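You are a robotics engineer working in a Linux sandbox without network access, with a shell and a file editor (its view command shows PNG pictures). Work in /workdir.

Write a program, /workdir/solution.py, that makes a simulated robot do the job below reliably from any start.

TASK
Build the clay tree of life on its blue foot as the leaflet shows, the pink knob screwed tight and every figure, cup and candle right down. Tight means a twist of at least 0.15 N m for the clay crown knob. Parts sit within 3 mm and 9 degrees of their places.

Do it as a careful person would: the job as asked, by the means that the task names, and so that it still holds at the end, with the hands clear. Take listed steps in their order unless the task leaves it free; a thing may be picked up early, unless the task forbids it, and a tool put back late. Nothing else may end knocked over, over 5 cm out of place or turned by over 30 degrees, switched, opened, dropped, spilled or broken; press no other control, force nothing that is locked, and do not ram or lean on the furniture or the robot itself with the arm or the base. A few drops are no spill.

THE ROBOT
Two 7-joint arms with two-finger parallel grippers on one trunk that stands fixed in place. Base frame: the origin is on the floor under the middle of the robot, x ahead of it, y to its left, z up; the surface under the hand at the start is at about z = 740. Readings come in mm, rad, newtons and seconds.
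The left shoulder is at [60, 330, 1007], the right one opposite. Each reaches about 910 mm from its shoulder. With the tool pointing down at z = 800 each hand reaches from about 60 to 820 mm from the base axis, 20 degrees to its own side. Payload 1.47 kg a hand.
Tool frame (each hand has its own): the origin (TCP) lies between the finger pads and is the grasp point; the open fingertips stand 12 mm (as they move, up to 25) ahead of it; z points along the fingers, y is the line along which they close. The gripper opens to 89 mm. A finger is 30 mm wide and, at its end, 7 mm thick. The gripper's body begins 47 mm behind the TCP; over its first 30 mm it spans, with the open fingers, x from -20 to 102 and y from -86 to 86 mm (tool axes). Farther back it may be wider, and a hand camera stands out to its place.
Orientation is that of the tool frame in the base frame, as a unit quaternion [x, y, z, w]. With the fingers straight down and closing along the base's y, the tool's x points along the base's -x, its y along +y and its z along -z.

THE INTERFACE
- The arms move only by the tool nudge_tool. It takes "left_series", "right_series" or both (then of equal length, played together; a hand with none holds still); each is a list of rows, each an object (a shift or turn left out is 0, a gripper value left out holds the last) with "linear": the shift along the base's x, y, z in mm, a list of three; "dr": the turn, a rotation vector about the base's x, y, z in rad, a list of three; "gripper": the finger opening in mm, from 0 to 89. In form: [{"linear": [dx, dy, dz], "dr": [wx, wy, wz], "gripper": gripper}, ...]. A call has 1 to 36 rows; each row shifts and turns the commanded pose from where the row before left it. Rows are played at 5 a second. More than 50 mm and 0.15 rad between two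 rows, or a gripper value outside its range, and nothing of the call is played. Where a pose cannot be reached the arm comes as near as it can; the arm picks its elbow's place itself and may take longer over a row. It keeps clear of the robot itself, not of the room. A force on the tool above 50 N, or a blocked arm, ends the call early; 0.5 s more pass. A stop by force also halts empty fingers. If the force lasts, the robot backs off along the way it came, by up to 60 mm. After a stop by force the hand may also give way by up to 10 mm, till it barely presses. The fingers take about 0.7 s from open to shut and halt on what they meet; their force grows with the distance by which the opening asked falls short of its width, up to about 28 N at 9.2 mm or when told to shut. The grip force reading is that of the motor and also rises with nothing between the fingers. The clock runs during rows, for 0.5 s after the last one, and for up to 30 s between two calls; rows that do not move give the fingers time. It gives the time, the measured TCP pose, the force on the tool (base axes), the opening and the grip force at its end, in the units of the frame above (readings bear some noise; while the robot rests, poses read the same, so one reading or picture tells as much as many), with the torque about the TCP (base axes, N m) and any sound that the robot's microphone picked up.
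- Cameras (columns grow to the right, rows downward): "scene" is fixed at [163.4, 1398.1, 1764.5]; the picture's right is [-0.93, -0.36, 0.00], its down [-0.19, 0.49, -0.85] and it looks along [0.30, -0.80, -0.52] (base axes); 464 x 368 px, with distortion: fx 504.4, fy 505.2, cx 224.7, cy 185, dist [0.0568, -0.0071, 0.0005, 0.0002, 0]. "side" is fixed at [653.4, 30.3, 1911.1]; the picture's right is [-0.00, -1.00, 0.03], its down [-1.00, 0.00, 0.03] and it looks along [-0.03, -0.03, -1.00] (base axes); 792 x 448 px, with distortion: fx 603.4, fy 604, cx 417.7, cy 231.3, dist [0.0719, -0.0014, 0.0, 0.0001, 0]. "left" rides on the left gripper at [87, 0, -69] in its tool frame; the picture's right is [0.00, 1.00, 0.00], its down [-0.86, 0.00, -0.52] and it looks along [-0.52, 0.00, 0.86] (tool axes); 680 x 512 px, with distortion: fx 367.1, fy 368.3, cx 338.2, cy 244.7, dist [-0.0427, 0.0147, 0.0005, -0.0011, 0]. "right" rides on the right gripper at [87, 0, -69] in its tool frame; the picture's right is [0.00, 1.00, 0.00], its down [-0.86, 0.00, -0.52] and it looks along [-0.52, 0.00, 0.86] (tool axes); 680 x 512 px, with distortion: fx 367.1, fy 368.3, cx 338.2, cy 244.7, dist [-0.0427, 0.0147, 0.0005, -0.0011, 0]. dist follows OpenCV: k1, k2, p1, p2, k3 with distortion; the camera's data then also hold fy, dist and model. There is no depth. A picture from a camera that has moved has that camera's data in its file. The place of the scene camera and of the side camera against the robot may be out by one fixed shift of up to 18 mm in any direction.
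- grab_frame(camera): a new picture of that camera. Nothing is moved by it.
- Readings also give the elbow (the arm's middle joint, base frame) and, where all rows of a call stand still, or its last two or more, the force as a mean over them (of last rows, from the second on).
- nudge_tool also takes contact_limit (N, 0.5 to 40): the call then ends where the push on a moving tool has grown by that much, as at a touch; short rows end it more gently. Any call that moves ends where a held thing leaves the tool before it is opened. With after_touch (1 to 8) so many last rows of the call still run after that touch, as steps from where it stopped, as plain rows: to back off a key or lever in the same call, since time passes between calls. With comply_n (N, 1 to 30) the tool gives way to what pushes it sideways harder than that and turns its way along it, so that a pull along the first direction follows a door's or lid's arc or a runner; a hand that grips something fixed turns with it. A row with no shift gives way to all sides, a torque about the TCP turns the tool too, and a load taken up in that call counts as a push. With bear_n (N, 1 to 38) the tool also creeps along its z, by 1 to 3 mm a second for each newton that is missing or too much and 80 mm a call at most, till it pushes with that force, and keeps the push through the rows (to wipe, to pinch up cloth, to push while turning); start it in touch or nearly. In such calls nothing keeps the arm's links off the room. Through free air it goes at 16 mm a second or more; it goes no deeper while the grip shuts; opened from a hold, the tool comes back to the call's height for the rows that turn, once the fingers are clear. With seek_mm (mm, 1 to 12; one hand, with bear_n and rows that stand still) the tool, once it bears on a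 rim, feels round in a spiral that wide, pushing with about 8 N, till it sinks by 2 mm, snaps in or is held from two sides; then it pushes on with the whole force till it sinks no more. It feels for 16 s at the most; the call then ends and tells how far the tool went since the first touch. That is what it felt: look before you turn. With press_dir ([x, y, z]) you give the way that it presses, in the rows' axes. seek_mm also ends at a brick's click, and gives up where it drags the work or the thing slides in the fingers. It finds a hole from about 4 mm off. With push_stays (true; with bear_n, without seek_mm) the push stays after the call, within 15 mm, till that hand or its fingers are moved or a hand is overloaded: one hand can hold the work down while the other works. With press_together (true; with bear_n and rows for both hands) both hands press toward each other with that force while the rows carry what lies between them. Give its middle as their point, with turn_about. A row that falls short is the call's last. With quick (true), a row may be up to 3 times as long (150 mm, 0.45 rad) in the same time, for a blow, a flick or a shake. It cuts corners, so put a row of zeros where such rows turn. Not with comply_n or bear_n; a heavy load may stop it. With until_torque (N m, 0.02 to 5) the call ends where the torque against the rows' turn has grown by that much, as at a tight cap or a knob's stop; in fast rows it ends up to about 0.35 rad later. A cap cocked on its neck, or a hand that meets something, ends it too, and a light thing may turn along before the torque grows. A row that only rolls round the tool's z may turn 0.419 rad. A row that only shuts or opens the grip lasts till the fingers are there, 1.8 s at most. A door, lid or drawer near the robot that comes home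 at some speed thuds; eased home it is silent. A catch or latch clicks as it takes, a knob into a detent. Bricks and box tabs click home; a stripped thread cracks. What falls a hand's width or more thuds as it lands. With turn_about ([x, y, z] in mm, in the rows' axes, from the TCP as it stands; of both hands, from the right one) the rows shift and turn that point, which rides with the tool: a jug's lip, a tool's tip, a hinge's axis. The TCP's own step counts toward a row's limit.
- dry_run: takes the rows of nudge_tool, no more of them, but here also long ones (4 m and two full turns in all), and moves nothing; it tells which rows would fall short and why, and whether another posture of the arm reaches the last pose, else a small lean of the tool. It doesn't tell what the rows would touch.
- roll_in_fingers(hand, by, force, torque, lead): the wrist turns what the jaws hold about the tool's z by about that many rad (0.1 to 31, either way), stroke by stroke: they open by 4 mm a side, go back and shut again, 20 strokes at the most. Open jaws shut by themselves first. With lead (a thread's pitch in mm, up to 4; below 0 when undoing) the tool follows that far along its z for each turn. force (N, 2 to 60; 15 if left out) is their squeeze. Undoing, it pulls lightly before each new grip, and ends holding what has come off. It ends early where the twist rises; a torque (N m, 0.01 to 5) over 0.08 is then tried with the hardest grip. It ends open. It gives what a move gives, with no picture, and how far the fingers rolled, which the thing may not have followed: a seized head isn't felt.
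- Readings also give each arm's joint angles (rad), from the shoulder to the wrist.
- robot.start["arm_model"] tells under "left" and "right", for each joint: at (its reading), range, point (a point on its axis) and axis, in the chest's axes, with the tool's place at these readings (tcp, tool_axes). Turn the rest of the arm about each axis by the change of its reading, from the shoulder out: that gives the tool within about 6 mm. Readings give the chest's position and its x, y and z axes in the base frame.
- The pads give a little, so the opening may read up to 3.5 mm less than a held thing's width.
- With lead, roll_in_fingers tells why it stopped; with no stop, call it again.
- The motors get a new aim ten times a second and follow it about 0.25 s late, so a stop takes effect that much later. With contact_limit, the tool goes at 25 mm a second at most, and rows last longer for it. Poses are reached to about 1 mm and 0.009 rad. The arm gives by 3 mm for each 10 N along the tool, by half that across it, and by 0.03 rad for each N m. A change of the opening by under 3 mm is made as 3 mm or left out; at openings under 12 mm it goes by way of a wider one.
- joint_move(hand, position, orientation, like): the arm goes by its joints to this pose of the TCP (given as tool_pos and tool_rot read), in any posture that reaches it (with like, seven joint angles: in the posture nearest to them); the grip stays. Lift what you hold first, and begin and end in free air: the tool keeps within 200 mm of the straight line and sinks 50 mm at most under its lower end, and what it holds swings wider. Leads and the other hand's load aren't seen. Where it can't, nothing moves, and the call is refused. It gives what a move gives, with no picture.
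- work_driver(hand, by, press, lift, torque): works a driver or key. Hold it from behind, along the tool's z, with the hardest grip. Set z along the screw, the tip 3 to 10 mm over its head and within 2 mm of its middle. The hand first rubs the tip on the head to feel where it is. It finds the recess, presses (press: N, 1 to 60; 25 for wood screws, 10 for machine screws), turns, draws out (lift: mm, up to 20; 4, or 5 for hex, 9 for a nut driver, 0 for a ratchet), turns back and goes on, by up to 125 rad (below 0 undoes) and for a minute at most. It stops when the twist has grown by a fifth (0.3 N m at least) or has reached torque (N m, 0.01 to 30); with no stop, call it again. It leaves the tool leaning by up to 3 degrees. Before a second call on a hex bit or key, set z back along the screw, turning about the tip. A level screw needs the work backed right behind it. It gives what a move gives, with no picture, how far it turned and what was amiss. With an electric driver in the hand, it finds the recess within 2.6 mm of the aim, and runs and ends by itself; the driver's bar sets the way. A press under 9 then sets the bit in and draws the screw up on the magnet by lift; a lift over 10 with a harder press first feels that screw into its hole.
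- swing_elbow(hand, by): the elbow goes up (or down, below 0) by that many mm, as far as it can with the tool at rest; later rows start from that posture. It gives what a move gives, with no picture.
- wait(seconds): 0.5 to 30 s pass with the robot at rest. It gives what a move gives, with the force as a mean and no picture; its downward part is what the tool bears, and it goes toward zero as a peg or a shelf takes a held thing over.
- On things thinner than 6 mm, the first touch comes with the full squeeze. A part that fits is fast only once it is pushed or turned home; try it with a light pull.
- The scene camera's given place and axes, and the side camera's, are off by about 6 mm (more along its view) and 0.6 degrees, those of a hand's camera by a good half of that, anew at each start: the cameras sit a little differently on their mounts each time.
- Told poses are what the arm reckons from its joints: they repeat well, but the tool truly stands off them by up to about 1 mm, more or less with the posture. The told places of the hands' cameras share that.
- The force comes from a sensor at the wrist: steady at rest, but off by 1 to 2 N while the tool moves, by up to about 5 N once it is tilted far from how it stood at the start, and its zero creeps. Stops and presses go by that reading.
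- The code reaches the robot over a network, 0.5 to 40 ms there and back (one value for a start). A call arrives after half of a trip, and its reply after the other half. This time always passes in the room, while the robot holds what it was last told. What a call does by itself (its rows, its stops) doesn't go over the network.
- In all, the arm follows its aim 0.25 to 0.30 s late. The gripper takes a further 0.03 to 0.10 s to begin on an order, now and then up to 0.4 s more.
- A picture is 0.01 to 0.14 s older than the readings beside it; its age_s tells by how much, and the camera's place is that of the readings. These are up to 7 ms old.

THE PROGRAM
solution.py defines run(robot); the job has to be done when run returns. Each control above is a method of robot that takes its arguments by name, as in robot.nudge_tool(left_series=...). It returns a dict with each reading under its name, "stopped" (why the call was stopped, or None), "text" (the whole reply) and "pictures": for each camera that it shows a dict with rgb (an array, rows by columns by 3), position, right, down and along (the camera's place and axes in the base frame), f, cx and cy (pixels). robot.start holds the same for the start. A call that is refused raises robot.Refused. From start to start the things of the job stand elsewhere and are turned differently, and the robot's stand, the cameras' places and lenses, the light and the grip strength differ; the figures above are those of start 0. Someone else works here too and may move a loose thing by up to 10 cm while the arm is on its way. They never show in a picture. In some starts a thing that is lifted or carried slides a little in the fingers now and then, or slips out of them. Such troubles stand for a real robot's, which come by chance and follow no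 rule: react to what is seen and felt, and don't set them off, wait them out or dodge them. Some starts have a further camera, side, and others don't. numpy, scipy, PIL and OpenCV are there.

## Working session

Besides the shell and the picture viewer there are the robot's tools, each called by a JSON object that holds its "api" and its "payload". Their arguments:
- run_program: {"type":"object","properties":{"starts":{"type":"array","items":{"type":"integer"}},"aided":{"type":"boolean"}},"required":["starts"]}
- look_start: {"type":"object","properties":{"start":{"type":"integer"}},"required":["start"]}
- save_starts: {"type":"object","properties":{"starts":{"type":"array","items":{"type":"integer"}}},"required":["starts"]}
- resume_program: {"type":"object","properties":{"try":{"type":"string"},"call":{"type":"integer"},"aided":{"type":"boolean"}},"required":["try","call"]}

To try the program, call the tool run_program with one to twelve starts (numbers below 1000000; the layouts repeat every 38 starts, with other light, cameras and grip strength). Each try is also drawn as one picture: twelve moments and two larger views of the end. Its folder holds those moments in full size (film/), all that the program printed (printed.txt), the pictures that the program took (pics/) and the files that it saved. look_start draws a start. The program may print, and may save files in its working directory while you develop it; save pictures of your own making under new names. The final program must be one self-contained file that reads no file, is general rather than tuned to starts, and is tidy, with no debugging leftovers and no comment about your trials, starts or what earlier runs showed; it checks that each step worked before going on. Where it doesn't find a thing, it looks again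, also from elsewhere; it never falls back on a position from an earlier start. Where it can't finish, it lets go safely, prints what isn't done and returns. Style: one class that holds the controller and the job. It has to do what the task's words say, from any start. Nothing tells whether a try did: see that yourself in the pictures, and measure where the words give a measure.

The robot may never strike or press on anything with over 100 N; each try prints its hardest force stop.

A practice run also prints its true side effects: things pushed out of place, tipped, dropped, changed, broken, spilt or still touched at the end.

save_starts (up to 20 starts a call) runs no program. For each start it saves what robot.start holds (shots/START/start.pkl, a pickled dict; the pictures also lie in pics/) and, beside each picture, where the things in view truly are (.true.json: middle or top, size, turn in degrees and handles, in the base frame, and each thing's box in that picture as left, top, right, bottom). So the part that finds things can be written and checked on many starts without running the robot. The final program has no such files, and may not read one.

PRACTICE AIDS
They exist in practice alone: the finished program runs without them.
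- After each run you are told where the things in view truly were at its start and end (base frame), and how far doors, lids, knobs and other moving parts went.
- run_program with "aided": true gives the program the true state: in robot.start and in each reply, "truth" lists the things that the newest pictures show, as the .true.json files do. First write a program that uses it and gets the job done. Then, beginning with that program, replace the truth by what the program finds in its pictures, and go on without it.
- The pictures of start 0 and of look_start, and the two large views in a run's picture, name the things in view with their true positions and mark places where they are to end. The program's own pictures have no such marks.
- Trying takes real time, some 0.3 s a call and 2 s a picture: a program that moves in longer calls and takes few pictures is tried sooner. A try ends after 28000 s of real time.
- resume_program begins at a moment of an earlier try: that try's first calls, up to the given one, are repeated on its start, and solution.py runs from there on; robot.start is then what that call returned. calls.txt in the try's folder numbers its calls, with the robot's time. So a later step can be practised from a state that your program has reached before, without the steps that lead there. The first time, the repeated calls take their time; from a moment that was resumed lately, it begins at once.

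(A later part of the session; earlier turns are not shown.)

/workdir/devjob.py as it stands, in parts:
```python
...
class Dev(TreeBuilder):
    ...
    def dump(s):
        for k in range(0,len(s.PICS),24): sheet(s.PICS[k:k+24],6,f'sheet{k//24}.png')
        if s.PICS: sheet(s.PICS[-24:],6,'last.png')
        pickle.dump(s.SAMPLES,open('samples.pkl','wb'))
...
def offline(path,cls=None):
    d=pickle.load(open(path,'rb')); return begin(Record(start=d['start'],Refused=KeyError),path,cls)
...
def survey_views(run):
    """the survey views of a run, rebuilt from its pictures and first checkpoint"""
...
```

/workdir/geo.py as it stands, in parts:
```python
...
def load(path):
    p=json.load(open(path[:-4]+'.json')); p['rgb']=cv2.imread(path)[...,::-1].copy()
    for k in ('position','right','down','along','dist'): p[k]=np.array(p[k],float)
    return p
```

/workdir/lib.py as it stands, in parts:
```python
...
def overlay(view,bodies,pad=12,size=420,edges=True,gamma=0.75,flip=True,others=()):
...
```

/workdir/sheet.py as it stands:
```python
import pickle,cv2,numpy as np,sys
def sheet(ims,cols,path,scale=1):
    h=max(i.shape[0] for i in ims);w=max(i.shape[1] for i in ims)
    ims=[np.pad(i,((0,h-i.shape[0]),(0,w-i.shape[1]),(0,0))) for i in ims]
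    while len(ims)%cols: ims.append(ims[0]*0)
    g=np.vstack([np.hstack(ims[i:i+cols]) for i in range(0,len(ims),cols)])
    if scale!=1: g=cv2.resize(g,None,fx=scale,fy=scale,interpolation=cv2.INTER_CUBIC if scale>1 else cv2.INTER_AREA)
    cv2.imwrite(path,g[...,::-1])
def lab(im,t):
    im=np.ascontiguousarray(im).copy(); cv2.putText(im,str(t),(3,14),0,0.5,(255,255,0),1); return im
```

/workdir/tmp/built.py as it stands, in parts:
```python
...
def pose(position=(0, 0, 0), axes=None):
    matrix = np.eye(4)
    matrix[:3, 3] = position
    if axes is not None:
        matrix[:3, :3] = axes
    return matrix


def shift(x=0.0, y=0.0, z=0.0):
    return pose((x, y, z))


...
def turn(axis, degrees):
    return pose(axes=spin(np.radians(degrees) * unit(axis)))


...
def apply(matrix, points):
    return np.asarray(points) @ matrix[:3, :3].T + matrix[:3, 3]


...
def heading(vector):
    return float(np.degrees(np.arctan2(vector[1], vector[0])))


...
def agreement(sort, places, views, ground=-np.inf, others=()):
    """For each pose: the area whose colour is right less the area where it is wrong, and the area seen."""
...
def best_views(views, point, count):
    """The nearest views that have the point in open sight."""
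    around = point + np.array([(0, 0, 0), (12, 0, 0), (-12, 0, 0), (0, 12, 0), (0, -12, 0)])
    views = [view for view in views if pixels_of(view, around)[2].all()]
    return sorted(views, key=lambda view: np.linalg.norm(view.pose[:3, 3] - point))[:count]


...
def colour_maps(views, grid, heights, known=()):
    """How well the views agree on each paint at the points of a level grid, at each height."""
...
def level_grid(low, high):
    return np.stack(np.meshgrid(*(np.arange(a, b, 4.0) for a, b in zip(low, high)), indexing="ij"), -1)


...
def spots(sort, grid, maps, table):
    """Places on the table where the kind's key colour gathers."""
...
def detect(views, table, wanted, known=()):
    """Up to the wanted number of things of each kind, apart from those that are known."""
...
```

View /workdir/tmp/a.png

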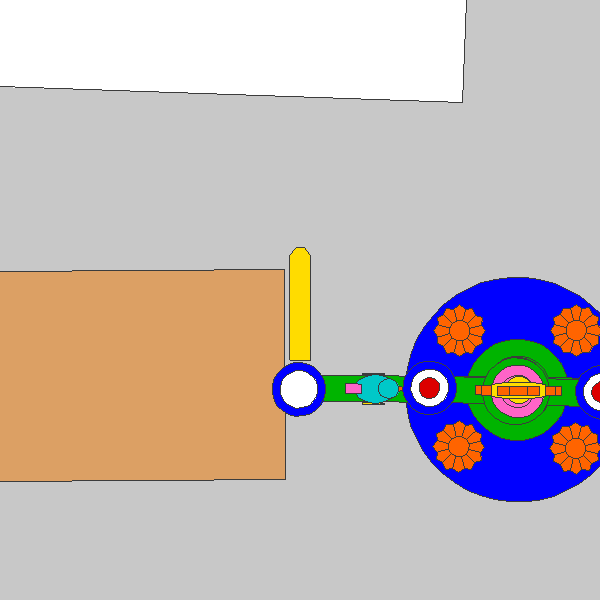

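{"api": "run_program", "payload": {"starts": [39,41,42,43,44,45,48,49]}}

```text
start 39: the program ran to its end; ended at 1645 s after 1094 calls; force stops 0; side effects: none; picture: runs/024_start39/film.png
truly, at the start (base frame, mm): short trunk bead middle [733.0, -289.0, 751.0], turned -20.0 degrees; wide clay bough middle [363.0, -6.0, 765.0], turned 82.0 degrees; tall trunk bead middle [362.0, -285.0, 762.0], turned -164.0 degrees; narrow clay bough middle [380.0, 349.0, 764.0], turned 74.0 degrees; clay marigold middle [515.0, 447.0, 759.0], turned -146.0 degrees; clay candle cup middle [515.0, -254.0, 767.0], turned -99.0 degrees; long candle middle [586.0, -265.0, 783.0], turned -99.0 degrees; clay marigold middle [659.0, 107.0, 759.0], turned 169.0 degrees; clay candle cup middle [506.0, -309.0, 767.0], turned -99.0 degrees; long candle middle [578.0, -320.0, 783.0], turned -99.0 degrees; clay marigold middle [606.0, 108.0, 759.0], turned 92.0 degrees; clay candle cup middle [498.0, -364.0, 767.0], turned -99.0 degrees; short candle middle [569.0, -375.0, 773.0], turned -99.0 degrees; clay marigold middle [549.0, 86.0, 759.0], turned -62.0 degrees; clay candle cup middle [489.0, -420.0, 767.0], turned -99.0 degrees; short candle middle [560.0, -431.0, 773.0], turned -99.0 degrees
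truly, at the end (base frame, mm): short trunk bead middle [550.0, -50.0, 787.0], turned 5.0 degrees; wide clay bough middle [550.0, -50.0, 823.0], turned -90.0 degrees; tall trunk bead middle [550.0, -50.0, 844.0], turned -122.0 degrees; narrow clay bough middle [550.0, -50.0, 890.0], turned -89.0 degrees; clay marigold middle [511.0, -11.0, 782.0], turned -180.0 degrees; clay candle cup middle [550.0, 7.0, 919.0], turned 13.0 degrees; long candle middle [552.0, 96.0, 895.0], turned -26.0 degrees; clay marigold middle [589.0, -11.0, 782.0], turned 60.0 degrees; clay candle cup middle [551.0, -107.0, 919.0], turned -158.0 degrees; long candle middle [550.0, -196.0, 895.0], turned -178.0 degrees; clay marigold middle [511.0, -89.0, 782.0], turned 30.0 degrees; clay candle cup middle [551.0, 95.0, 853.0], turned -88.0 degrees; short candle middle [551.0, -107.0, 951.0], turned -15.0 degrees; clay marigold middle [589.0, -89.0, 782.0], turned 30.0 degrees; clay candle cup middle [550.0, -195.0, 853.0], turned 95.0 degrees; short candle middle [551.0, 7.0, 951.0], turned -61.0 degrees

start 41: the program ran to its end; ended at 761 s after 553 calls; force stops 0; side effects: tree bird0 is still touched; picture: runs/024_start41/film.png
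truly, at the start (base frame, mm): short trunk bead middle [475.0, -372.0, 751.0], turned 62.0 degrees; wide clay bough middle [498.0, -165.0, 765.0], turned 86.0 degrees; tall trunk bead middle [799.0, -275.0, 762.0], turned -49.0 degrees; narrow clay bough middle [756.0, 163.0, 764.0], turned 90.0 degrees; clay marigold middle [463.0, 232.0, 759.0], turned 162.0 degrees; clay candle cup middle [674.0, -297.0, 758.0], turned 28.0 degrees; long candle middle [665.0, -380.0, 783.0], turned -91.0 degrees; clay marigold middle [754.0, 275.0, 759.0], turned -61.0 degrees; clay candle cup middle [592.0, -435.0, 767.0], turned -91.0 degrees; long candle middle [664.0, -436.0, 783.0], turned -91.0 degrees; clay marigold middle [791.0, -204.0, 759.0], turned -81.0 degrees; clay candle cup middle [591.0, -491.0, 767.0], turned -91.0 degrees; short candle middle [663.0, -492.0, 773.0], turned -91.0 degrees; clay marigold middle [421.0, -130.0, 759.0], turned -131.0 degrees; clay candle cup middle [590.0, -547.0, 767.0], turned -91.0 degrees; short candle middle [662.0, -548.0, 773.0], turned -91.0 degrees
truly, at the end (base frame, mm): short trunk bead middle [650.0, -151.0, 787.0], turned 122.0 degrees; wide clay bough middle [650.0, -150.0, 823.0], turned -92.0 degrees; tall trunk bead middle [799.0, -275.0, 762.0], turned -49.0 degrees; narrow clay bough middle [756.0, 163.0, 764.0], turned 90.0 degrees; clay marigold middle [611.0, -189.0, 782.0], turned 88.0 degrees; clay candle cup middle [674.0, -297.0, 758.0], turned 28.0 degrees; long candle middle [665.0, -380.0, 783.0], turned -91.0 degrees; clay marigold middle [611.0, -111.0, 782.0], turned -60.0 degrees; clay candle cup middle [592.0, -435.0, 767.0], turned -91.0 degrees; long candle middle [664.0, -436.0, 783.0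], turned -91.0 degrees; clay marigold middle [689.0, -189.0, 782.0], turned -30.0 degrees; clay candle cup middle [591.0, -491.0, 767.0], turned -91.0 degrees; short candle middle [663.0, -492.0, 773.0], turned -91.0 degrees; clay marigold middle [689.0, -111.0, 782.0], turned 120.0 degrees; clay candle cup middle [590.0, -547.0, 767.0], turned -91.0 degrees; short candle middle [662.0, -548.0, 773.0], turned -91.0 degrees

start 42: the program ran to its end; ended at 4171 s after 2505 calls; force stops 0; side effects: none; picture: runs/024_start42/film.png
truly, at the start (base frame, mm): short trunk bead middle [329.0, -135.0, 751.0], turned 178.0 degrees; wide clay bough middle [416.0, -127.0, 765.0], turned -83.0 degrees; tall trunk bead middle [343.0, -333.0, 762.0], turned -68.0 degrees; narrow clay bough middle [406.0, 145.0, 764.0], turned 87.0 degrees; clay marigold middle [465.0, 151.0, 759.0], turned -84.0 degrees; clay candle cup middle [499.0, -266.0, 758.0], turned 139.0 degrees; long candle middle [507.0, -336.0, 783.0], turned -85.0 degrees; clay marigold middle [523.0, 30.0, 759.0], turned 180.0 degrees; clay candle cup middle [440.0, -398.0, 767.0], turned -85.0 degrees; long candle middle [512.0, -391.0, 783.0], turned -85.0 degrees; clay marigold middle [677.0, 307.0, 759.0], turned -162.0 degrees; clay candle cup middle [445.0, -454.0, 767.0], turned -85.0 degrees; short candle middle [517.0, -447.0, 773.0], turned -85.0 degrees; clay marigold middle [680.0, -71.0, 759.0], turned 143.0 degrees; clay candle cup middle [450.0, -509.0, 767.0], turned -85.0 degrees; short candle middle [522.0, -503.0, 773.0], turned -85.0 degrees
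truly, at the end (base frame, mm): short trunk bead middle [550.0, -100.0, 787.0], turned 180.0 degrees; wide clay bough middle [550.0, -100.0, 823.0], turned -90.0 degrees; tall trunk bead middle [551.0, -100.0, 844.0], turned -47.0 degrees; narrow clay bough middle [550.0, -100.0, 890.0], turned -91.0 degrees; clay marigold middle [511.0, -139.0, 782.0], turned -90.0 degrees; clay candle cup middle [552.0, -43.0, 919.0], turned -59.0 degrees; long candle middle [550.0, -245.0, 895.0], turned -125.0 degrees; clay marigold middle [589.0, -139.0, 782.0], turned 29.0 degrees; clay candle cup middle [550.0, -157.0, 919.0], turned -28.0 degrees; long candle middle [552.0, 46.0, 895.0], turned -37.0 degrees; clay marigold middle [512.0, -61.0, 782.0], turned 149.0 degrees; clay candle cup middle [552.0, 45.0, 853.0], turned 72.0 degrees; short candle middle [550.0, -156.0, 951.0], turned -25.0 degrees; clay marigold middle [566.0, -47.0, 779.0], turned 29.0 degrees; clay candle cup middle [550.0, -245.0, 853.0], turned 126.0 degrees; short candle middle [552.0, -42.0, 951.0], turned -46.0 degrees

start 43: the program ran to its end; ended at 1752 s after 1206 calls; force stops 0; side effects: none; picture: runs/024_start43/film.png
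truly, at the start (base frame, mm): short trunk bead middle [428.0, -213.0, 751.0], turned -38.0 degrees; wide clay bough middle [427.0, -9.0, 765.0], turned 98.0 degrees; tall trunk bead middle [832.0, -187.0, 762.0], turned -57.0 degrees; narrow clay bough middle [412.0, 375.0, 764.0], turned -123.0 degrees; clay marigold middle [646.0, 484.0, 759.0], turned -54.0 degrees; clay candle cup middle [578.0, -208.0, 767.0], turned -90.0 degrees; long candle middle [650.0, -208.0, 783.0], turned -90.0 degrees; clay marigold middle [721.0, 235.0, 759.0], turned 159.0 degrees; clay candle cup middle [578.0, -264.0, 767.0], turned -90.0 degrees; long candle middle [650.0, -264.0, 783.0], turned -90.0 degrees; clay marigold middle [576.0, 505.0, 759.0], turned -124.0 degrees; clay candle cup middle [578.0, -320.0, 767.0], turned -90.0 degrees; short candle middle [650.0, -320.0, 773.0], turned -90.0 degrees; clay marigold middle [649.0, 133.0, 759.0], turned 1.0 degrees; clay candle cup middle [577.0, -376.0, 767.0], turned -90.0 degrees; short candle middle [649.0, -376.0, 773.0], turned -90.0 degrees
truly, at the end (base frame, mm): short trunk bead middle [601.0, 0.0, 787.0], turned -16.0 degrees; wide clay bough middle [600.0, 0.0, 823.0], turned 89.0 degrees; tall trunk bead middle [601.0, 0.0, 844.0], turned 23.0 degrees; narrow clay bough middle [600.0, 0.0, 890.0], turned -90.0 degrees; clay marigold middle [562.0, 39.0, 782.0], turned -151.0 degrees; clay candle cup middle [601.0, 57.0, 919.0], turned -131.0 degrees; long candle middle [604.0, 145.0, 895.0], turned -138.0 degrees; clay marigold middle [561.0, -39.0, 782.0], turned 150.0 degrees; clay candle cup middle [598.0, -145.0, 853.0], turned -146.0 degrees; long candle middle [598.0, -145.0, 895.0], turned -100.0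 degrees; clay marigold middle [640.0, 39.0, 782.0], turned 90.0 degrees; clay candle cup middle [604.0, 145.0, 853.0], turned 19.0 degrees; short candle middle [601.0, 57.0, 951.0], turned 44.0 degrees; clay marigold middle [639.0, -39.0, 782.0], turned 61.0 degrees; clay candle cup middle [601.0, -57.0, 919.0], turned 175.0 degrees; short candle middle [601.0, -57.0, 951.0], turned -44.0 degrees

start 44: the program ran to its end; ended at 1705 s after 1127 calls; force stops 0; side effects: none; picture: runs/024_start44/film.png
truly, at the start (base frame, mm): short trunk bead middle [390.0, -564.0, 751.0], turned 6.0 degrees; wide clay bough middle [392.0, -240.0, 765.0], turned -87.0 degrees; tall trunk bead middle [469.0, -237.0, 762.0], turned 141.0 degrees; narrow clay bough middle [355.0, 164.0, 764.0], turned -140.0 degrees; clay marigold middle [667.0, 14.0, 759.0], turned -137.0 degrees; clay candle cup middle [595.0, -312.0, 767.0], turned -64.0 degrees; long candle middle [660.0, -280.0, 783.0], turned -64.0 degrees; clay marigold middle [495.0, 368.0, 759.0], turned -150.0 degrees; clay candle cup middle [619.0, -362.0, 767.0], turned -64.0 degrees; long candle middle [684.0, -331.0, 783.0], turned -64.0 degrees; clay marigold middle [395.0, 9.0, 759.0], turned -154.0 degrees; clay candle cup middle [644.0, -412.0, 767.0], turned -64.0 degrees; short candle middle [709.0, -381.0, 773.0], turned -64.0 degrees; clay marigold middle [715.0, -205.0, 759.0], turned -93.0 degrees; clay candle cup middle [668.0, -463.0, 767.0], turned -64.0 degrees; short candle middle [733.0, -431.0, 773.0], turned -64.0 degrees
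truly, at the end (base frame, mm): short trunk bead middle [550.0, -99.0, 787.0], turned 72.0 degrees; wide clay bough middle [550.0, -100.0, 823.0], turned -90.0 degrees; tall trunk bead middle [550.0, -100.0, 844.0], turned 168.0 degrees; narrow clay bough middle [550.0, -100.0, 890.0], turned 91.0 degrees; clay marigold middle [511.0, -61.0, 782.0], turned 180.0 degrees; clay candle cup middle [550.0, -245.0, 853.0], turned 168.0 degrees; long candle middle [550.0, -246.0, 895.0], turned -163.0 degrees; clay marigold middle [511.0, -139.0, 782.0], turned 149.0 degrees; clay candle cup middle [549.0, -42.0, 919.0], turned 108.0 degrees; long candle middle [552.0, 45.0, 895.0], turned -84.0 degrees; clay marigold middle [590.0, -61.0, 782.0], turned -150.0 degrees; clay candle cup middle [552.0, -156.0, 919.0], turned -34.0 degrees; short candle middle [552.0, -156.0, 951.0], turned 29.0 degrees; clay marigold middle [589.0, -139.0, 782.0], turned -30.0 degrees; clay candle cup middle [551.0, 45.0, 853.0], turned 91.0 degrees; short candle middle [549.0, -42.0, 951.0], turned -14.0 degrees

start 45: the program ran to its end; ended at 1748 s after 1186 calls; force stops 0; side effects: none; picture: runs/024_start45/film.png
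truly, at the start (base frame, mm): short trunk bead middle [447.0, -484.0, 751.0], turned 100.0 degrees; wide clay bough middle [451.0, -123.0, 765.0], turned 85.0 degrees; tall trunk bead middle [505.0, -373.0, 762.0], turned -93.0 degrees; narrow clay bough middle [474.0, 240.0, 764.0], turned -149.0 degrees; clay marigold middle [453.0, 92.0, 759.0], turned 103.0 degrees; clay candle cup middle [532.0, -288.0, 758.0], turned -142.0 degrees; long candle middle [694.0, -341.0, 783.0], turned -62.0 degrees; clay marigold middle [540.0, 54.0, 759.0], turned -23.0 degrees; clay candle cup middle [656.0, -424.0, 767.0], turned -62.0 degrees; long candle middle [720.0, -391.0, 783.0], turned -62.0 degrees; clay marigold middle [520.0, 360.0, 759.0], turned -64.0 degrees; clay candle cup middle [682.0, -474.0, 767.0], turned -62.0 degrees; short candle middle [746.0, -441.0, 773.0], turned -62.0 degrees; clay marigold middle [781.0, 285.0, 759.0], turned -7.0 degrees; clay candle cup middle [708.0, -524.0, 767.0], turned -62.0 degrees; short candle middle [772.0, -490.0, 773.0], turned -62.0 degrees
truly, at the end (base frame, mm): short trunk bead middle [649.0, -100.0, 787.0], turned 81.0 degrees; wide clay bough middle [650.0, -100.0, 823.0], turned 90.0 degrees; tall trunk bead middle [651.0, -101.0, 844.0], turned 62.0 degrees; narrow clay bough middle [650.0, -100.0, 890.0], turned -90.0 degrees; clay marigold middle [689.0, -139.0, 782.0], turned -120.0 degrees; clay candle cup middle [650.0, -157.0, 919.0], turned -83.0 degrees; long candle middle [649.0, 45.0, 895.0], turned -3.0 degrees; clay marigold middle [689.0, -61.0, 782.0], turned -1.0 degrees; clay candle cup middle [651.0, -43.0, 919.0], turned -13.0 degrees; long candle middle [649.0, -245.0, 895.0],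 turned -82.0 degrees; clay marigold middle [611.0, -61.0, 782.0], turned -150.0 degrees; clay candle cup middle [650.0, -245.0, 853.0], turned 151.0 degrees; short candle middle [651.0, -42.0, 951.0], turned 12.0 degrees; clay marigold middle [611.0, -139.0, 782.0], turned -29.0 degrees; clay candle cup middle [650.0, 45.0, 853.0], turned 71.0 degrees; short candle middle [650.0, -158.0, 951.0], turned 29.0 degrees

start 48: the program ran to its end; ended at 803 s after 515 calls; force stops 0; side effects: none; picture: runs/024_start48/film.png
truly, at the start (base frame, mm): short trunk bead middle [517.0, -93.0, 751.0], turned 113.0 degrees; wide clay bough middle [369.0, -56.0, 765.0], turned -80.0 degrees; tall trunk bead middle [558.0, -456.0, 762.0], turned -153.0 degrees; narrow clay bough middle [402.0, 284.0, 764.0], turned 22.0 degrees; clay marigold middle [766.0, 75.0, 759.0], turned -179.0 degrees; clay candle cup middle [499.0, -183.0, 767.0], turned -90.0 degrees; long candle middle [571.0, -183.0, 783.0], turned -90.0 degrees; clay marigold middle [620.0, 204.0, 759.0], turned -64.0 degrees; clay candle cup middle [499.0, -239.0, 767.0], turned -90.0 degrees; long candle middle [571.0, -239.0, 783.0], turned -90.0 degrees; clay marigold middle [478.0, 555.0, 759.0], turned -75.0 degrees; clay candle cup middle [499.0, -295.0, 767.0], turned -90.0 degrees; short candle middle [571.0, -295.0, 773.0], turned -90.0 degrees; clay marigold middle [464.0, 376.0, 759.0], turned -174.0 degrees; clay candle cup middle [499.0, -351.0, 767.0], turned -90.0 degrees; short candle middle [571.0, -351.0, 773.0], turned -90.0 degrees
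truly, at the end (base frame, mm): short trunk bead middle [550.0, 50.0, 787.0], turned 25.0 degrees; wide clay bough middle [550.0, 50.0, 823.0], turned -89.0 degrees; tall trunk bead middle [558.0, -456.0, 762.0], turned -153.0 degrees; narrow clay bough middle [402.0, 284.0, 764.0], turned 22.0 degrees; clay marigold middle [511.0, 11.0, 782.0], turned -150.0 degrees; clay candle cup middle [499.0, -183.0, 767.0], turned -90.0 degrees; long candle middle [571.0, -183.0, 783.0], turned -90.0 degrees; clay marigold middle [589.0, 88.0, 782.0], turned 150.0 degrees; clay candle cup middle [499.0, -239.0, 767.0], turned -90.0 degrees; long candle middle [571.0, -239.0, 783.0], turned -90.0 degrees; clay marigold middle [589.0, 11.0, 782.0], turned -30.0 degrees; clay candle cup middle [499.0, -295.0, 767.0], turned -90.0 degrees; short candle middle [571.0, -295.0, 773.0], turned -90.0 degrees; clay marigold middle [511.0, 89.0, 782.0], turned 90.0 degrees; clay candle cup middle [499.0, -351.0, 767.0], turned -90.0 degrees; short candle middle [571.0, -351.0, 773.0], turned -90.0 degrees

start 49: the program ran to its end; ended at 1681 s after 1142 calls; force stops 0; side effects: none; picture: runs/024_start49/film.png
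truly, at the start (base frame, mm): short trunk bead middle [324.0, -168.0, 751.0], turned -103.0 degrees; wide clay bough middle [390.0, -63.0, 765.0], turned -92.0 degrees; tall trunk bead middle [583.0, -509.0, 762.0], turned -58.0 degrees; narrow clay bough middle [371.0, 213.0, 764.0], turned -99.0 degrees; clay marigold middle [660.0, 356.0, 759.0], turned -7.0 degrees; clay candle cup middle [498.0, -270.0, 767.0], turned -59.0 degrees; long candle middle [560.0, -233.0, 783.0], turned -59.0 degrees; clay marigold middle [543.0, 449.0, 759.0], turned -179.0 degrees; clay candle cup middle [527.0, -318.0, 767.0], turned -59.0 degrees; long candle middle [588.0, -281.0, 783.0], turned -59.0 degrees; clay marigold middle [653.0, 68.0, 759.0], turned 153.0 degrees; clay candle cup middle [555.0, -366.0, 767.0], turned -59.0 degrees; short candle middle [617.0, -329.0, 773.0], turned -59.0 degrees; clay marigold middle [660.0, 136.0, 759.0], turned 50.0 degrees; clay candle cup middle [584.0, -414.0, 767.0], turned -59.0 degrees; short candle middle [646.0, -377.0, 773.0], turned -59.0 degrees
truly, at the end (base frame, mm): short trunk bead middle [550.0, -50.0, 787.0], turned -71.0 degrees; wide clay bough middle [551.0, -50.0, 823.0], turned -90.0 degrees; tall trunk bead middle [552.0, -50.0, 844.0], turned 112.0 degrees; narrow clay bough middle [551.0, -50.0, 890.0], turned -91.0 degrees; clay marigold middle [589.0, -11.0, 782.0], turned -120.0 degrees; clay candle cup middle [551.0, 95.0, 853.0], turned 113.0 degrees; long candle middle [551.0, -195.0, 895.0], turned 148.0 degrees; clay marigold middle [512.0, -11.0, 782.0], turned 149.0 degrees; clay candle cup middle [550.0, -107.0, 919.0], turned -121.0 degrees; long candle middle [552.0, 95.0, 895.0],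 turned 22.0 degrees; clay marigold middle [589.0, -89.0, 782.0], turned 180.0 degrees; clay candle cup middle [552.0, 8.0, 919.0], turned -146.0 degrees; short candle middle [552.0, 8.0, 951.0], turned 24.0 degrees; clay marigold middle [512.0, -89.0, 782.0], turned 118.0 degrees; clay candle cup middle [551.0, -195.0, 853.0], turned -99.0 degrees; short candle middle [550.0, -107.0, 951.0], turned -114.0 degrees
```

```bash
cd /workdir; ./S 024 | cut -c1-170 | head -150; grep -c settled runs/024*/log.txt
```

```text
## 024_start39
  m237 call 385 right bird
     plan left w16 pick 0/5 o23 place -29/10 c7.1 REST [419.3 -10.7 750.6] t80
  m239 call 802 sun
     plan left w57 pick 6/4 o64 place 7/6 c3.1 REST [402.   12.9 748.5] t93
  m240 call 1055 inspect
     AMISS near right marigold 2
     PRINT The tree is built.
== m240 call 1094 t1645 cpu134 wall2072 END todo []
## 024_start41
  m216 call 276 wide bough
     plan right w34 pick 15/3 o41 place 6/7 c5.3 REST [580.3  -3.4 750.6] t80
     plan right w34 pick 15/5 o41 place 8/10 c4.4 REST [580.3  -3.4 750.6] t80
  m238 call 363 left bird
     [379] STOP nudge_tool: stopped in row 9 (right hand): the force on the tool changed by as much as was asked; the commanded pose now lies on 
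     PRINT left bird: the right hand was stopped: stopped in row 9 (right hand): the force on the tool changed by as much as was asked; the comma
  m239 call 428 right bird
     plan right w48 pick -15/4 o56 place -17/10 c5.7 REST [468.3 -51.4 750.6] t80
  m239 call 464 right bird
     seated right bird d [ 0.   0.1 -0. ] rot150.3 e0.83 c0.67 a729 NOT OK
     seated right bird d [ 0.1  0.3 -0.1] rot150.6 e0.83 c0.56 a668 NOT OK
  m239 call 520 right bird
     File "/workdir/src/h_job.py", line 820, in advance
     File "/workdir/src/h_job.py", line 766, in install
     File "/workdir/src/h_job.py", line 667, in insert
     File "/workdir/src/h_job.py", line 598, in line_up
     File "/workdir/src/h_job.py", line 528, in aim_held
     File "/workdir/src/g_grips.py", line 180, in chooser
     numpy._core._exceptions._UFuncOutputCastingError: Cannot cast ufunc 'add' output from dtype('float64') to dtype('int64') with casting rule '
## 024_start42
  m216 call 93 far right marigold
     seated far right marigold d [ 1.3  3.3 -3.1] rot3.4 e0.81 c0.81 a825 NOT OK
     seated far right marigold d [ 4.   8.8 -2.8] rot9.9 e0.94 c0.78 a778 NOT OK
  m216 call 289 short bead
     forget wide bough [ 415.8 -126.9  739.5]
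  m218 call 406 left bird
     plan left w40 pick -5/7 o52 place 10/10 c5.4 REST [435.3  15.4 750.5] t80
  m239 call 492 right bird
     plan left w40 pick -6/5 o52 place -20/10 c5.7 REST [ 419.3 -160.6  750.5] t80
  m239 call 905 sun
     plan left w74 pick 15/9 o86 place 15/7 c3.6 REST [417.6 -30.1 748.4] t93
  m241 call 1151 inspect
     AMISS far left marigold 2
  m241 call 1183 far left marigold
     forget marigold [588.6 -59.3 772.9]
     PRINT far left marigold: the marigold is no longer where it was
     SEARCH [588.6 -59.2 786.9] {'marigold': 1}
     found marigold [631.3 -54.2 764.1] tilt 151 e0.74
  m244 call 1247 far left marigold
     forget marigold [631.3 -54.2 764.1]
     PRINT far left marigold: the marigold is no longer where it was
     SEARCH [632.  -47.4 751.9] {'marigold': 1}
     found marigold [636.  -53.7 764. ] tilt 156 e0.67
  m252 call 1387 far left marigold
     forget marigold [636.  -53.7 764. ]
     PRINT far left marigold: the marigold is no longer where it was
     SEARCH [635.9 -47.9 751.3] {'marigold': 1}
  m252 call 1526 far left marigold
     PRINT far left marigold: no marigold is to be seen
     SEARCH [635.9 -47.9 751.3] {'marigold': 1}
     found marigold [635.1 -53.3 763.9] tilt 156 e0.58
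  m252 call 1648 far left marigold
     forget marigold [635.1 -53.3 763.9]
     PRINT far left marigold: the marigold is no longer where it was
     SEARCH [635.8 -47.6 751.1] {'marigold': 1}
     found marigold [590.8  62.4 752.6] tilt 78 e0.50
  m252 call 1704 far left marigold
     forget marigold [590.8  62.4 752.6]
     PRINT far left marigold: the marigold is no longer where it was
     SEARCH [583.   51.1 755.5] {'marigold': 1}
     found marigold [635.8 -53.1 764. ] tilt 156 e0.77
  m256 call 1778 far left marigold
     forget marigold [635.8 -53.1 764. ]
     PRINT far left marigold: the marigold is no longer where it was
     SEARCH [635.8 -47.4 751.3] {'marigold': 1}
  m256 call 1909 far left marigold
     PRINT far left marigold: no marigold is to be seen
     SEARCH [635.8 -47.4 751.3] {'marigold': 1}
  m256 call 2029 far left marigold
     PRINT far left marigold: no marigold is to be seen
     SEARCH [635.8 -47.4 751.3] {'marigold': 1}
  m256 call 2146 far left marigold
     PRINT far left marigold: no marigold is to be seen
     SEARCH [635.8 -47.4 751.3] {'marigold': 1}
  m256 call 2266 far left marigold
     PRINT far left marigold: no marigold is to be seen
     SEARCH [635.8 -47.4 751.3] {'marigold': 1}
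  m256 call 2383 far left marigold
     PRINT far left marigold: no marigold is to be seen
     SEARCH [635.8 -47.4 751.3] {'marigold': 1}
     PRINT Not done: far left marigold
== m256 call 2505 t4171 cpu411 wall4182 END todo ['far left marigold']
## 024_start43
  m216 call 279 wide bough
     plan left w49 pick -15/4 o56 place 12/7 c5.4 REST [500.3 132.6 750.6] t80
     plan left w49 pick -15/4 o56 place 11/10 c4.9 REST [483.  125.3 750.6] t80
  m238 call 366 left bird
     seated left bird d [ 0.6  0.1 -0.2] rot119.7 e0.82 c0.73 a586 NOT OK
     seated left bird d [ 0.4 -0.5 -1. ] rot120.4 e0.78 c0.77 a608 NOT OK
  m239 call 476 right bird
     plan left w16 pick 50/3 o28 place 37/10 c7.6 REST [484.6  95.7 750.6] t80
  m239 call 667 knob
     forget cup [ 577.7 -320.7  761.6]
     PRINT knob: something near the knob has been moved
     SEARCH [ 577.7 -320.7  772.6] {'cup': 1}
     found cup [ 577.1 -320.2  761.6] tilt 0 e0.64
  m240 call 791 upper right cup
     [809] STOP nudge_tool: stopped in row 6 (right hand): the held thing left the tool; the commanded pose is now the measured one
     PRINT upper right cup: the right hand was stopped: stopped in row 6 (right hand): the held thing left the tool; the commanded pose is now th
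     forget cup [ 577.7 -263.3  762. ]
     SEARCH [ 586.5 -260.   826. ] {'cup': 1}
     found cup [ 578.7 -262.3  761.6] tilt 0 e0.71
  m242 call 939 sun
     plan left w57 pick 7/9 o69 place 7/9 c2.6 REST [450.   32.9 748.5] t93
  m244 call 1180 inspect
     PRINT The tree is built.
== m244 call 1206 t1752 cpu142 wall2170 END todo []
## 024_start44
  
     survey missing {'foot': 1} table 739.4285576689265
     SEARCH [ 654.  -100.   739.4] {'foot': 1}
     found foot [ 550.1 -100.2  739.5] tilt 0 e0.68
  m221 call 60 far left marigold
     PRINT far left marigold: no free way for the right hand
  m225 call 388 left bird
     plan left w33 pick -15/1 o40 place -14/10 c6.8 REST [436.3  16.6 750.5] t80
  m238 call 477 right bird
     plan left w46 pick -30/2 o53 place -7/8 c8.9 REST [426.7  15.3 750.5] t80
  m240 call 1097 inspect
     AMISS far left marigold 2
     PRINT The tree is built.
== m240 call 1127 t1705 cpu145 wall2133 END todo []
## 024_start45
  m216 call 285 wide bough
     plan left w72 pick 15/6 o81 place 15/7 c4.1 REST [546.  -16.9 749.3] t93
     plan left w72 pick 30/7 o81 place 31/8 c4.1 REST [546.  -16.9 749.3] t93
  m218 call 376 left bird
     PRINT left bird: the bird can't be gripped where it lies
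  m239 call 387 left bird
     plan left w31 pick 30/5 o57 place 8/10 c3.8 REST [473.3 -67.3 751.4] t80
     PRINT left bird: the fingers did not close on the bird
  m239 call 405 left bird
     plan left w34 pick 30/5 o41 place -1/10 c5.2 REST [473.3 -67.3 751.4] t80
  m240 call 438 left bird
     seated left bird d [0.1 0.3 0.1] rot15.9 e0.85 c0.74 a637 NOT OK
     seated left bird d [-0.1  0.2 -0.1] rot15.4 e0.89 c0.74 a602 NOT OK
  m240 call 547 right bird
     plan left w40 pick 25/2 o52 place 40/10 c9.4 REST [484.6 -47.7 751.4] t80
  m241 call 1166 inspect
     PRINT The tree is built.
runs/024_start39/log.txt:26
runs/024_start41/log.txt:15
runs/024_start42/log.txt:83
runs/024_start43/log.txt:32
runs/024_start44/log.txt:17
runs/024_start45/log.txt:18
runs/024_start48/log.txt:14
runs/024_start49/log.txt:30
```

```bash
cd /workdir; ./S 024 | cut -c1-170 | sed -n '151,200p'; grep -v settled runs/024_start42/log.txt | sed -n 1,48p | cut -c1-260; grep -h settled runs/024*/log.txt | awk '{print $2}' | sort -n | awk '{a[NR]=$1} END{print a[int(NR/2)],a[int(NR*.9)],a[NR]}'
```

```text
== m241 call 1186 t1748 cpu159 wall2141 END todo []
## 024_start48
  m223 call 326 left bird
     plan left w40 pick -1/6 o47 place -1/10 c3.0 REST [399.7  -0.6 750.7] t80
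  m231 call 405 right bird
     plan left w25 pick 15/2 o49 place -42/6 c7.7 REST [404.3  36.6 750.7] t80
     PRINT right bird: the fingers did not close on the bird
  m231 call 424 right bird
     PRINT right bird: the bird can't be gripped where it lies
  m231 call 505 right bird
     PRINT Not done: right bird, tall bead, narrow bough, knob, tightening of the knob, upper left cup, upper right cup, lower left cup, lower ri
== m231 call 515 t804 cpu179 wall824 END todo ['right bird', 'tall bead', 'narrow bough', 'knob', 'tightening 
## 024_start49
  m216 call 352 left bird
     plan left w34 pick 15/5 o41 place 8/10 c4.4 REST [399.7 -32.6 750.6] t80
  m238 call 435 right bird
     plan left w34 pick 15/4 o41 place 7/10 c4.8 REST [404.3   4.6 750.6] t80
     lifted w 13.7
  m238 call 464 right bird
     seated right bird d [ 0.5  0.1 -0.9] rot6.0 e0.80 c0.62 a586 NOT OK
     seated right bird d [ 0.5  0.1 -0.5] rot5.6 e0.76 c0.69 a631 NOT OK
  m240 call 1116 inspect
     PRINT The tree is built.
== m240 call 1142 t1681 cpu152 wall2072 END todo []
   [49] joint_move 
   [52] joint_move 
survey missing {} table 739.473756323022
== m213 call 52 t94 cpu37 wall96 far left marigold
 choose right [680.7 -71.4 752.5] tilt 0
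 examine d [-1.   0.4  0.5] rot0 e0.78 c0.77 n2
 plan right w33 pick 10/10 o45 place 10/8 c0.3 
  shut to 31.6 F [ 0.  -0.3  0.3]
  hold n1 d [-0.  0.  0.] r [-0.1  0.2  0.3] e0.69 c0.25 True
  track foot d [-0.3  0.4  0.1] r [ 0.  -0.  -1.8] e0.48 c0.36 a16922
  hold n1 d [0.1 0.2 0.1] r [0.  0.1 0. ] e0.60 c0.17 True
  track foot d [-0.   0.1  0.1] r [ 0. -0. -5.] e0.49 c0.35 a16249
  lower left -2.9 off [0.6 0.1] 6:[ 0.4 -0.4 -0.3] 2:[ 0.5  0.  -0.5] -3:[-0.1 -0.1  2.4] -3:[-1.1 -0.8  5.8]
  track foot d [ 0.  -0.2  0.1] r [ 0.  -0.  -1.9] e0.45 c0.40 a15689
 seated far left marigold d [-1.4  0.5 -2.9] rot2.1 e0.78 c0.16 a825 
== m216 call 93 t147 cpu40 wall153 far right marigold
 choose right [522.9  30.3 752.5] tilt 0
 examine d [-0.4  0.2  0. ] rot0 e0.87 c0.72 n2
 plan right w33 pick 0/10 o45 place 0/8 c0.2 
  shut to 31.6 F [ 0.1 -0.3  0.3]
  hold n1 d [-0.3 -0.  -0.3] r [-0.  -0.1 -0.3] e0.93 c0.79 True
  track foot d [-0.2 -0.4  0.1] r [-0.   0.  -2.5] e0.53 c0.40 a13534
  hold n1 d [0.  0.1 0. ] r [ 0.  -0.1  0. ] e0.92 c0.76 True
  track foot d [-0.1  0.1  0.1] r [-0.   0.  -2.1] e0.53 c0.43 a12907
  lower left -3.0 off [0.  0.3] 4:[0.2 0.4 0.4] -3:[0.4 0.3 1.4] -3:[-0.2 -0.4  5. ]
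  track foot d [-0.1 -0.1  0. ] r [ 0.  -0.  -3.5] e0.54 c0.45 a12747
 seated far right marigold d [ 1.3  3.3 -3.1] rot3.4 e0.81 c0.81 a825 NOT OK
  track foot d [0.1 0.2 0. ] r [-0.   0.  -6.4] e0.54 c0.44 a14246
 seated far right marigold d [ 4.   8.8 -2.8] rot9.9 e0.94 c0.78 a778 NOT OK
== m216 call 144 t213 cpu45 wall225 far right marigold
 choose right [ 600.5 -120.5  773.2] tilt 0
 examine d [ 0.2  0.5 -0.1] rot2 e0.76 c0.70 n2
 plan right w33 pick -2/4 o40 place 0/8 c1.5 
  shut to 31.6 F [ 0.2 -0.2 -0.1]
  hold n1 d [ 0.  -0.1  0. ] r [-0.   0.   0.6] e0.36 c-0.33 True
  track foot d [0.2 0.  0. ] r [-0.   0.  -2.1] e0.65 c0.52 a14210
  hold n1 d [-0.   0.1 -0. ] r [ 0.  -0.  -0.6] e0.00 c-0.99 False
  hold n2 d [0. 0. 0.] r [0. 0. 0.] e0.11 c-0.46 False
  track foot d [-0.1 -0.  -0. ] r [-0.  0. -2.] e0.52 c0.52 a14251
  lower left 12.8 off [0.  0.4] 13:[-0.5 -0.2  2.3] 13:[-0.6 -0.4  5.2]
  hold n1 d [-0.1 -0.1 -0.1] r [-0.   0.2  0.6] e0.38 c-0.31 True
  track foot d [-0.  -0.1 -0. ] r [-0.   0.  -2.8] e0.70 c0.53 a14154
  hold n1 d [0.1 0.1 0.1] r [ 0.  -0.2 -0.6] e0.00 c-0.99 False
  hold n2 d [0. 0. 0.] r [0. 0. 0.] e0.09 c-0.40 False
  track foot d [-0.   0.1 -0. ] r [-0.   0.  -6.2] e0.65 c0.56 a14174
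  lower left 0.2 off [-0.1 -0.6] 10:[-0.2 -0.6  0.6] 8:[ 0.3 -1.5  0.1] 6:[ 0.1 -0.9  0.6] 0:[-1.6 -0.6  4.1]
 seated far right marigold d [-0.2  0.   0.3] rot0.6 e0.67 c0.39 a30 
== m216 call 208 t295 cpu58 wall323 near left marigold
0.4 1.0 1.3
```

View /workdir/runs/024_start42/sheet0.png

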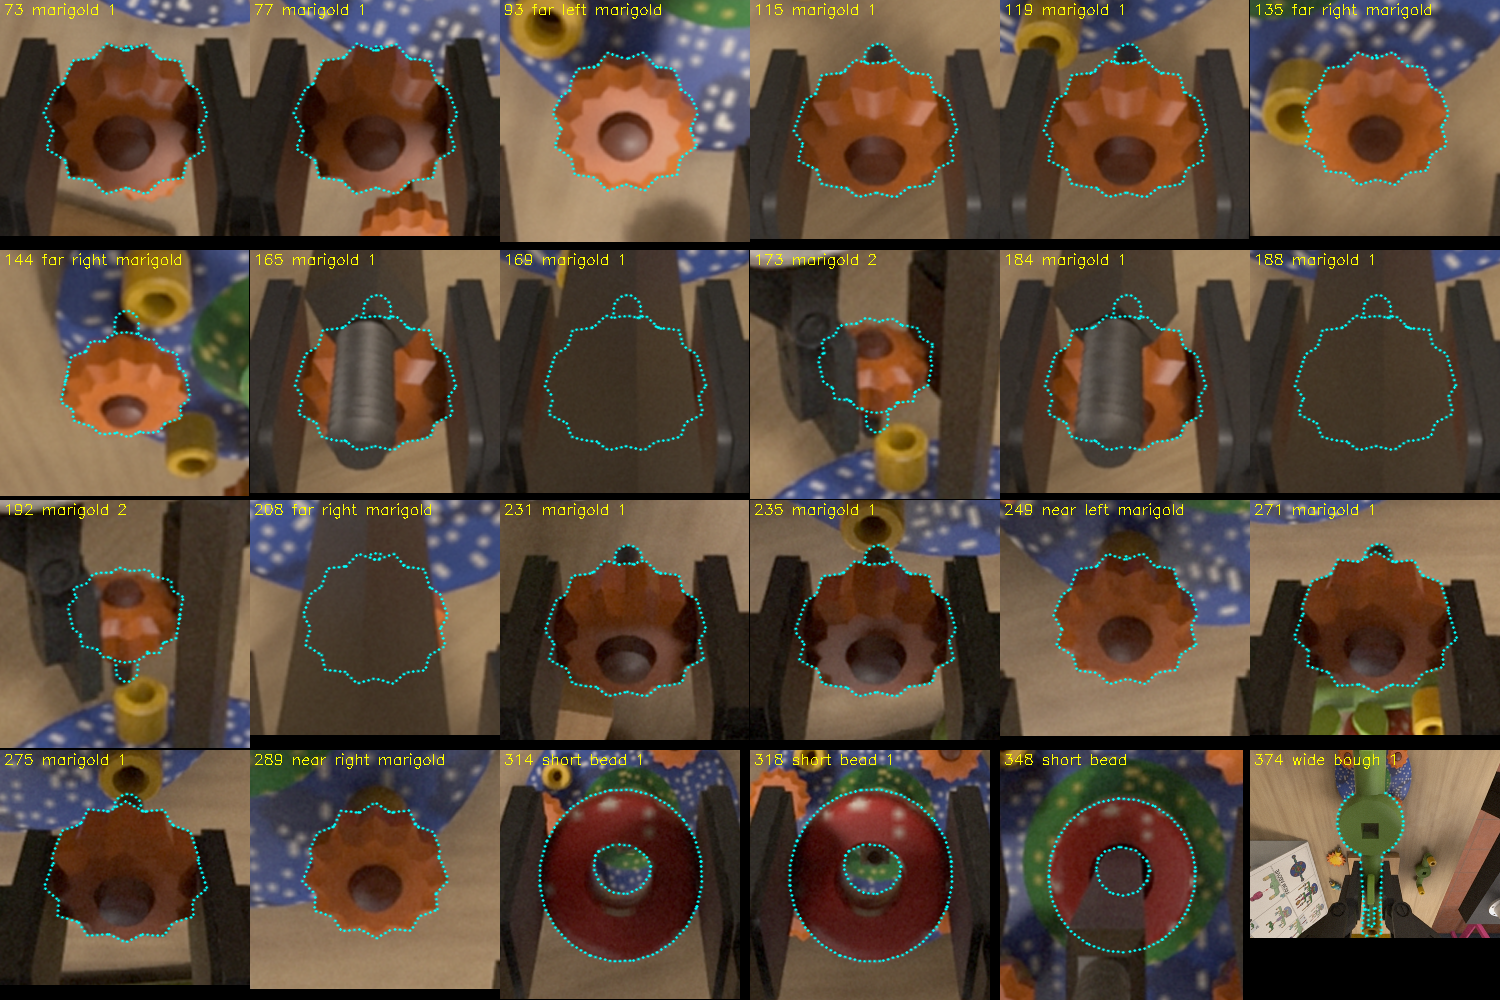

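```bash
cd /workdir; ls runs/024_start42/pics | head -5; cat > t35.py <<'E'
from devjob import *
import lib
ims=[]
for s in (42,44):
    b,V=survey_views(f'runs/024_start{s}'); pickle.dump(V,open(f'tmp/sv{s}.pkl','wb'))
    L=[]; f0=lib.fit
    def spy(*a,**k):
        f=f0(*a,**k); L.append((a[1],f,a[2])); return f
    lib.fit=spy; T=detect(V,b.table,{'foot':1}); lib.fit=f0
    print(s,[(t.pose[:3,3],heading(t.pose[:3,0])) for t in T])
    for S,f,vs in L: print('  start',S[:3,3],round(heading(S[:3,0])),'->',f.pose[:3,3],round(heading(f.pose[:3,0])),f'e{f.edges:.2f} c{f.colour:.2f} g{f.gain:.0f}',len(vs))
    P=shift(550,-100,739.5); vs=best_views(V,apply(P,(0,0,22)),4)
    print([round(g) for g in agreement(KINDS['foot'],[P@turn(Z,a) for a in range(0,90,10)],vs)[0]])
    ims+=[overlay(v,[(KINDS['foot'].solids,P)],size=330) for v in vs]
sheet(ims,4,'tmp/a.png')
E
python3 t35.py; cat runs/02[234]*/log.txt | grep "^ seated" | grep -v "NOT OK" | python3 -c "
import sys,re,numpy as np
D={}
for l in sys.stdin:
    m=re.match(r' seated (.*) d \[(.*?)\] rot(\S+) e(\S+)',l); k=m[1].split()[-1]; D.setdefault(k,[]).append([*map(float,m[2].split()),float(m[3]),float(m[4])])
for k,v in D.items():
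    v=np.array(v); print(k,len(v),'z',np.percentile(v[:,2],[0,2,50,98,100]).round(1),'xy',np.percentile(np.hypot(v[:,0],v[:,1]),[50,98,100]).round(1),'e',np.percentile(v[:,4],[0,5,50]).round(2))"
```

```text
000_left.json
000_left.png
000_right.json
000_right.png
000_scene.json
42 [(array([ 550.2, -100.2,  739.5]), 36.40540968436635)]
  start [548.4 -98.3 739.5] 36 -> [ 550.2 -100.2  739.5] 36 e0.56 c0.44 g7105 4
[11530, 9541, 7194, 7356, 7029, 6904, 7141, 7653, 9480]
44 []
[11393, 9284, 7430, 7234, 7157, 6998, 7235, 7542, 9431]
marigold 107 z [-2.9 -2.  -0.3  0.8  1.1] xy [0.4 1.3 2.8] e [0.6  0.69 0.84]
bead 28 z [-0.7 -0.5  0.4  2.   2.2] xy [0.6 1.3 1.3] e [0.54 0.64 0.82]
bough 28 z [-1.6 -1.3 -0.2  0.9  1.1] xy [0.5 1.5 1.7] e [0.76 0.81 0.88]
bird 47 z [-0.8 -0.7 -0.2  1.6  1.7] xy [0.6 1.5 1.6] e [0.6  0.64 0.78]
knob 12 z [2.1 2.4 4.2 4.9 5. ] xy [0.6 1.7 1.8] e [0.67 0.75 0.86]
cup 84 z [-0.3 -0.2  0.4  1.6  2. ] xy [0.4 1.2 2.7] e [0.64 0.75 0.92]
sun 22 z [-0.5 -0.5  0.4  1.2  1.2] xy [0.6 2.1 2.3] e [0.64 0.67 0.77]
candle 80 z [-1.4 -1.   0.5  1.7  2.1] xy [0.4 1.6 2.3] e [0.67 0.8  0.93]
```

View /workdir/tmp/a.png

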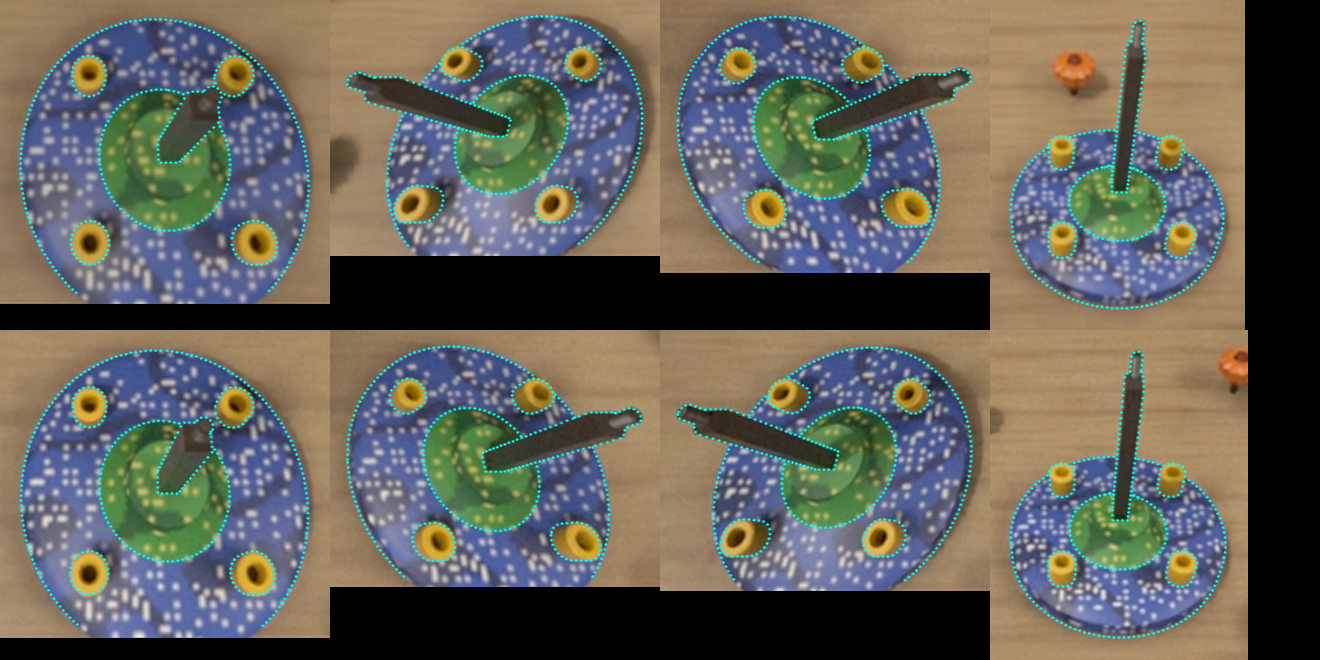

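```bash
cd /workdir; cat > t36.py <<'E'
from devjob import *
for s in (42,44):
    b=offline(sorted(glob.glob(f'runs/024_start{s}/state*.pkl'))[0]); V=pickle.load(open(f'tmp/sv{s}.pkl','rb')); table=b.table
    grid = level_grid(table.corners.min(0) - 20, table.corners.max(0) + 20); maps = colour_maps(V, grid, table.height + np.array([10, 22, 34, 46]), [])
    for n in ('foot','rack','leaflet','wide bough'): print(s,n,np.array(spots(KINDS[n],grid,maps,table))[:5].tolist())
    k=KINDS['foot']; print([ (cv2.GaussianBlur(l,(0,0),10)-cv2.GaussianBlur(l,(0,0),40))[np.abs(grid-(550,-100)).max(-1)<3].round(2).tolist() for l in maps[...,k.key].sum(-1)])
    cv2.imwrite(f'tmp/a{s}.png',np.uint8(255*maps[1][...,[10,9,3]])[::-1,::-1])
cv2.imwrite('tmp/a.png',cv2.resize(np.hstack([cv2.imread(f'tmp/a{s}.png')[:180,:330] for s in (42,44)]),None,fx=2,fy=2))
E
python3 t36.py
```

```text
42 foot [[515.08056640625, -101.2567138671875]]
42 rack [[547.08056640625, 222.7432861328125], [479.08056640625, -377.2567138671875]]
42 leaflet [[755.08056640625, 370.7432861328125], [799.08056640625, 118.7432861328125], [459.08056640625, -461.2567138671875]]
42 wide bough [[547.08056640625, -101.2567138671875], [407.08056640625, 146.7432861328125], [419.08056640625, -129.2567138671875], [955.08056640625, -369.2567138671875], [427.08056640625, -253.2567138671875]]
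[[0.3400000035762787, 0.3400000035762787, 0.3400000035762787, 0.3400000035762787], [0.33000001311302185, 0.33000001311302185, 0.3199999928474426, 0.3199999928474426], [0.3100000023841858, 0.3100000023841858, 0.3100000023841858, 0.3100000023841858], [0.28999999165534973, 0.28999999165534973, 0.2800000011920929, 0.2800000011920929]]
44 foot [[508.0001220703125, -99.99993896484375]]
44 rack [[628.0001220703125, 204.00006103515625], [668.0001220703125, -339.99993896484375]]
44 leaflet [[792.0001220703125, 364.00006103515625], [824.0001220703125, 112.00006103515625], [640.0001220703125, -371.99993896484375]]
44 wide bough [[548.0001220703125, -99.99993896484375], [356.0001220703125, 164.00006103515625], [392.0001220703125, -239.99993896484375], [956.0001220703125, -367.99993896484375], [400.0001220703125, -367.99993896484375]]
[[0.3400000035762787, 0.3400000035762787], [0.33000001311302185, 0.33000001311302185], [0.3199999928474426, 0.3100000023841858], [0.28999999165534973, 0.2800000011920929]]
```

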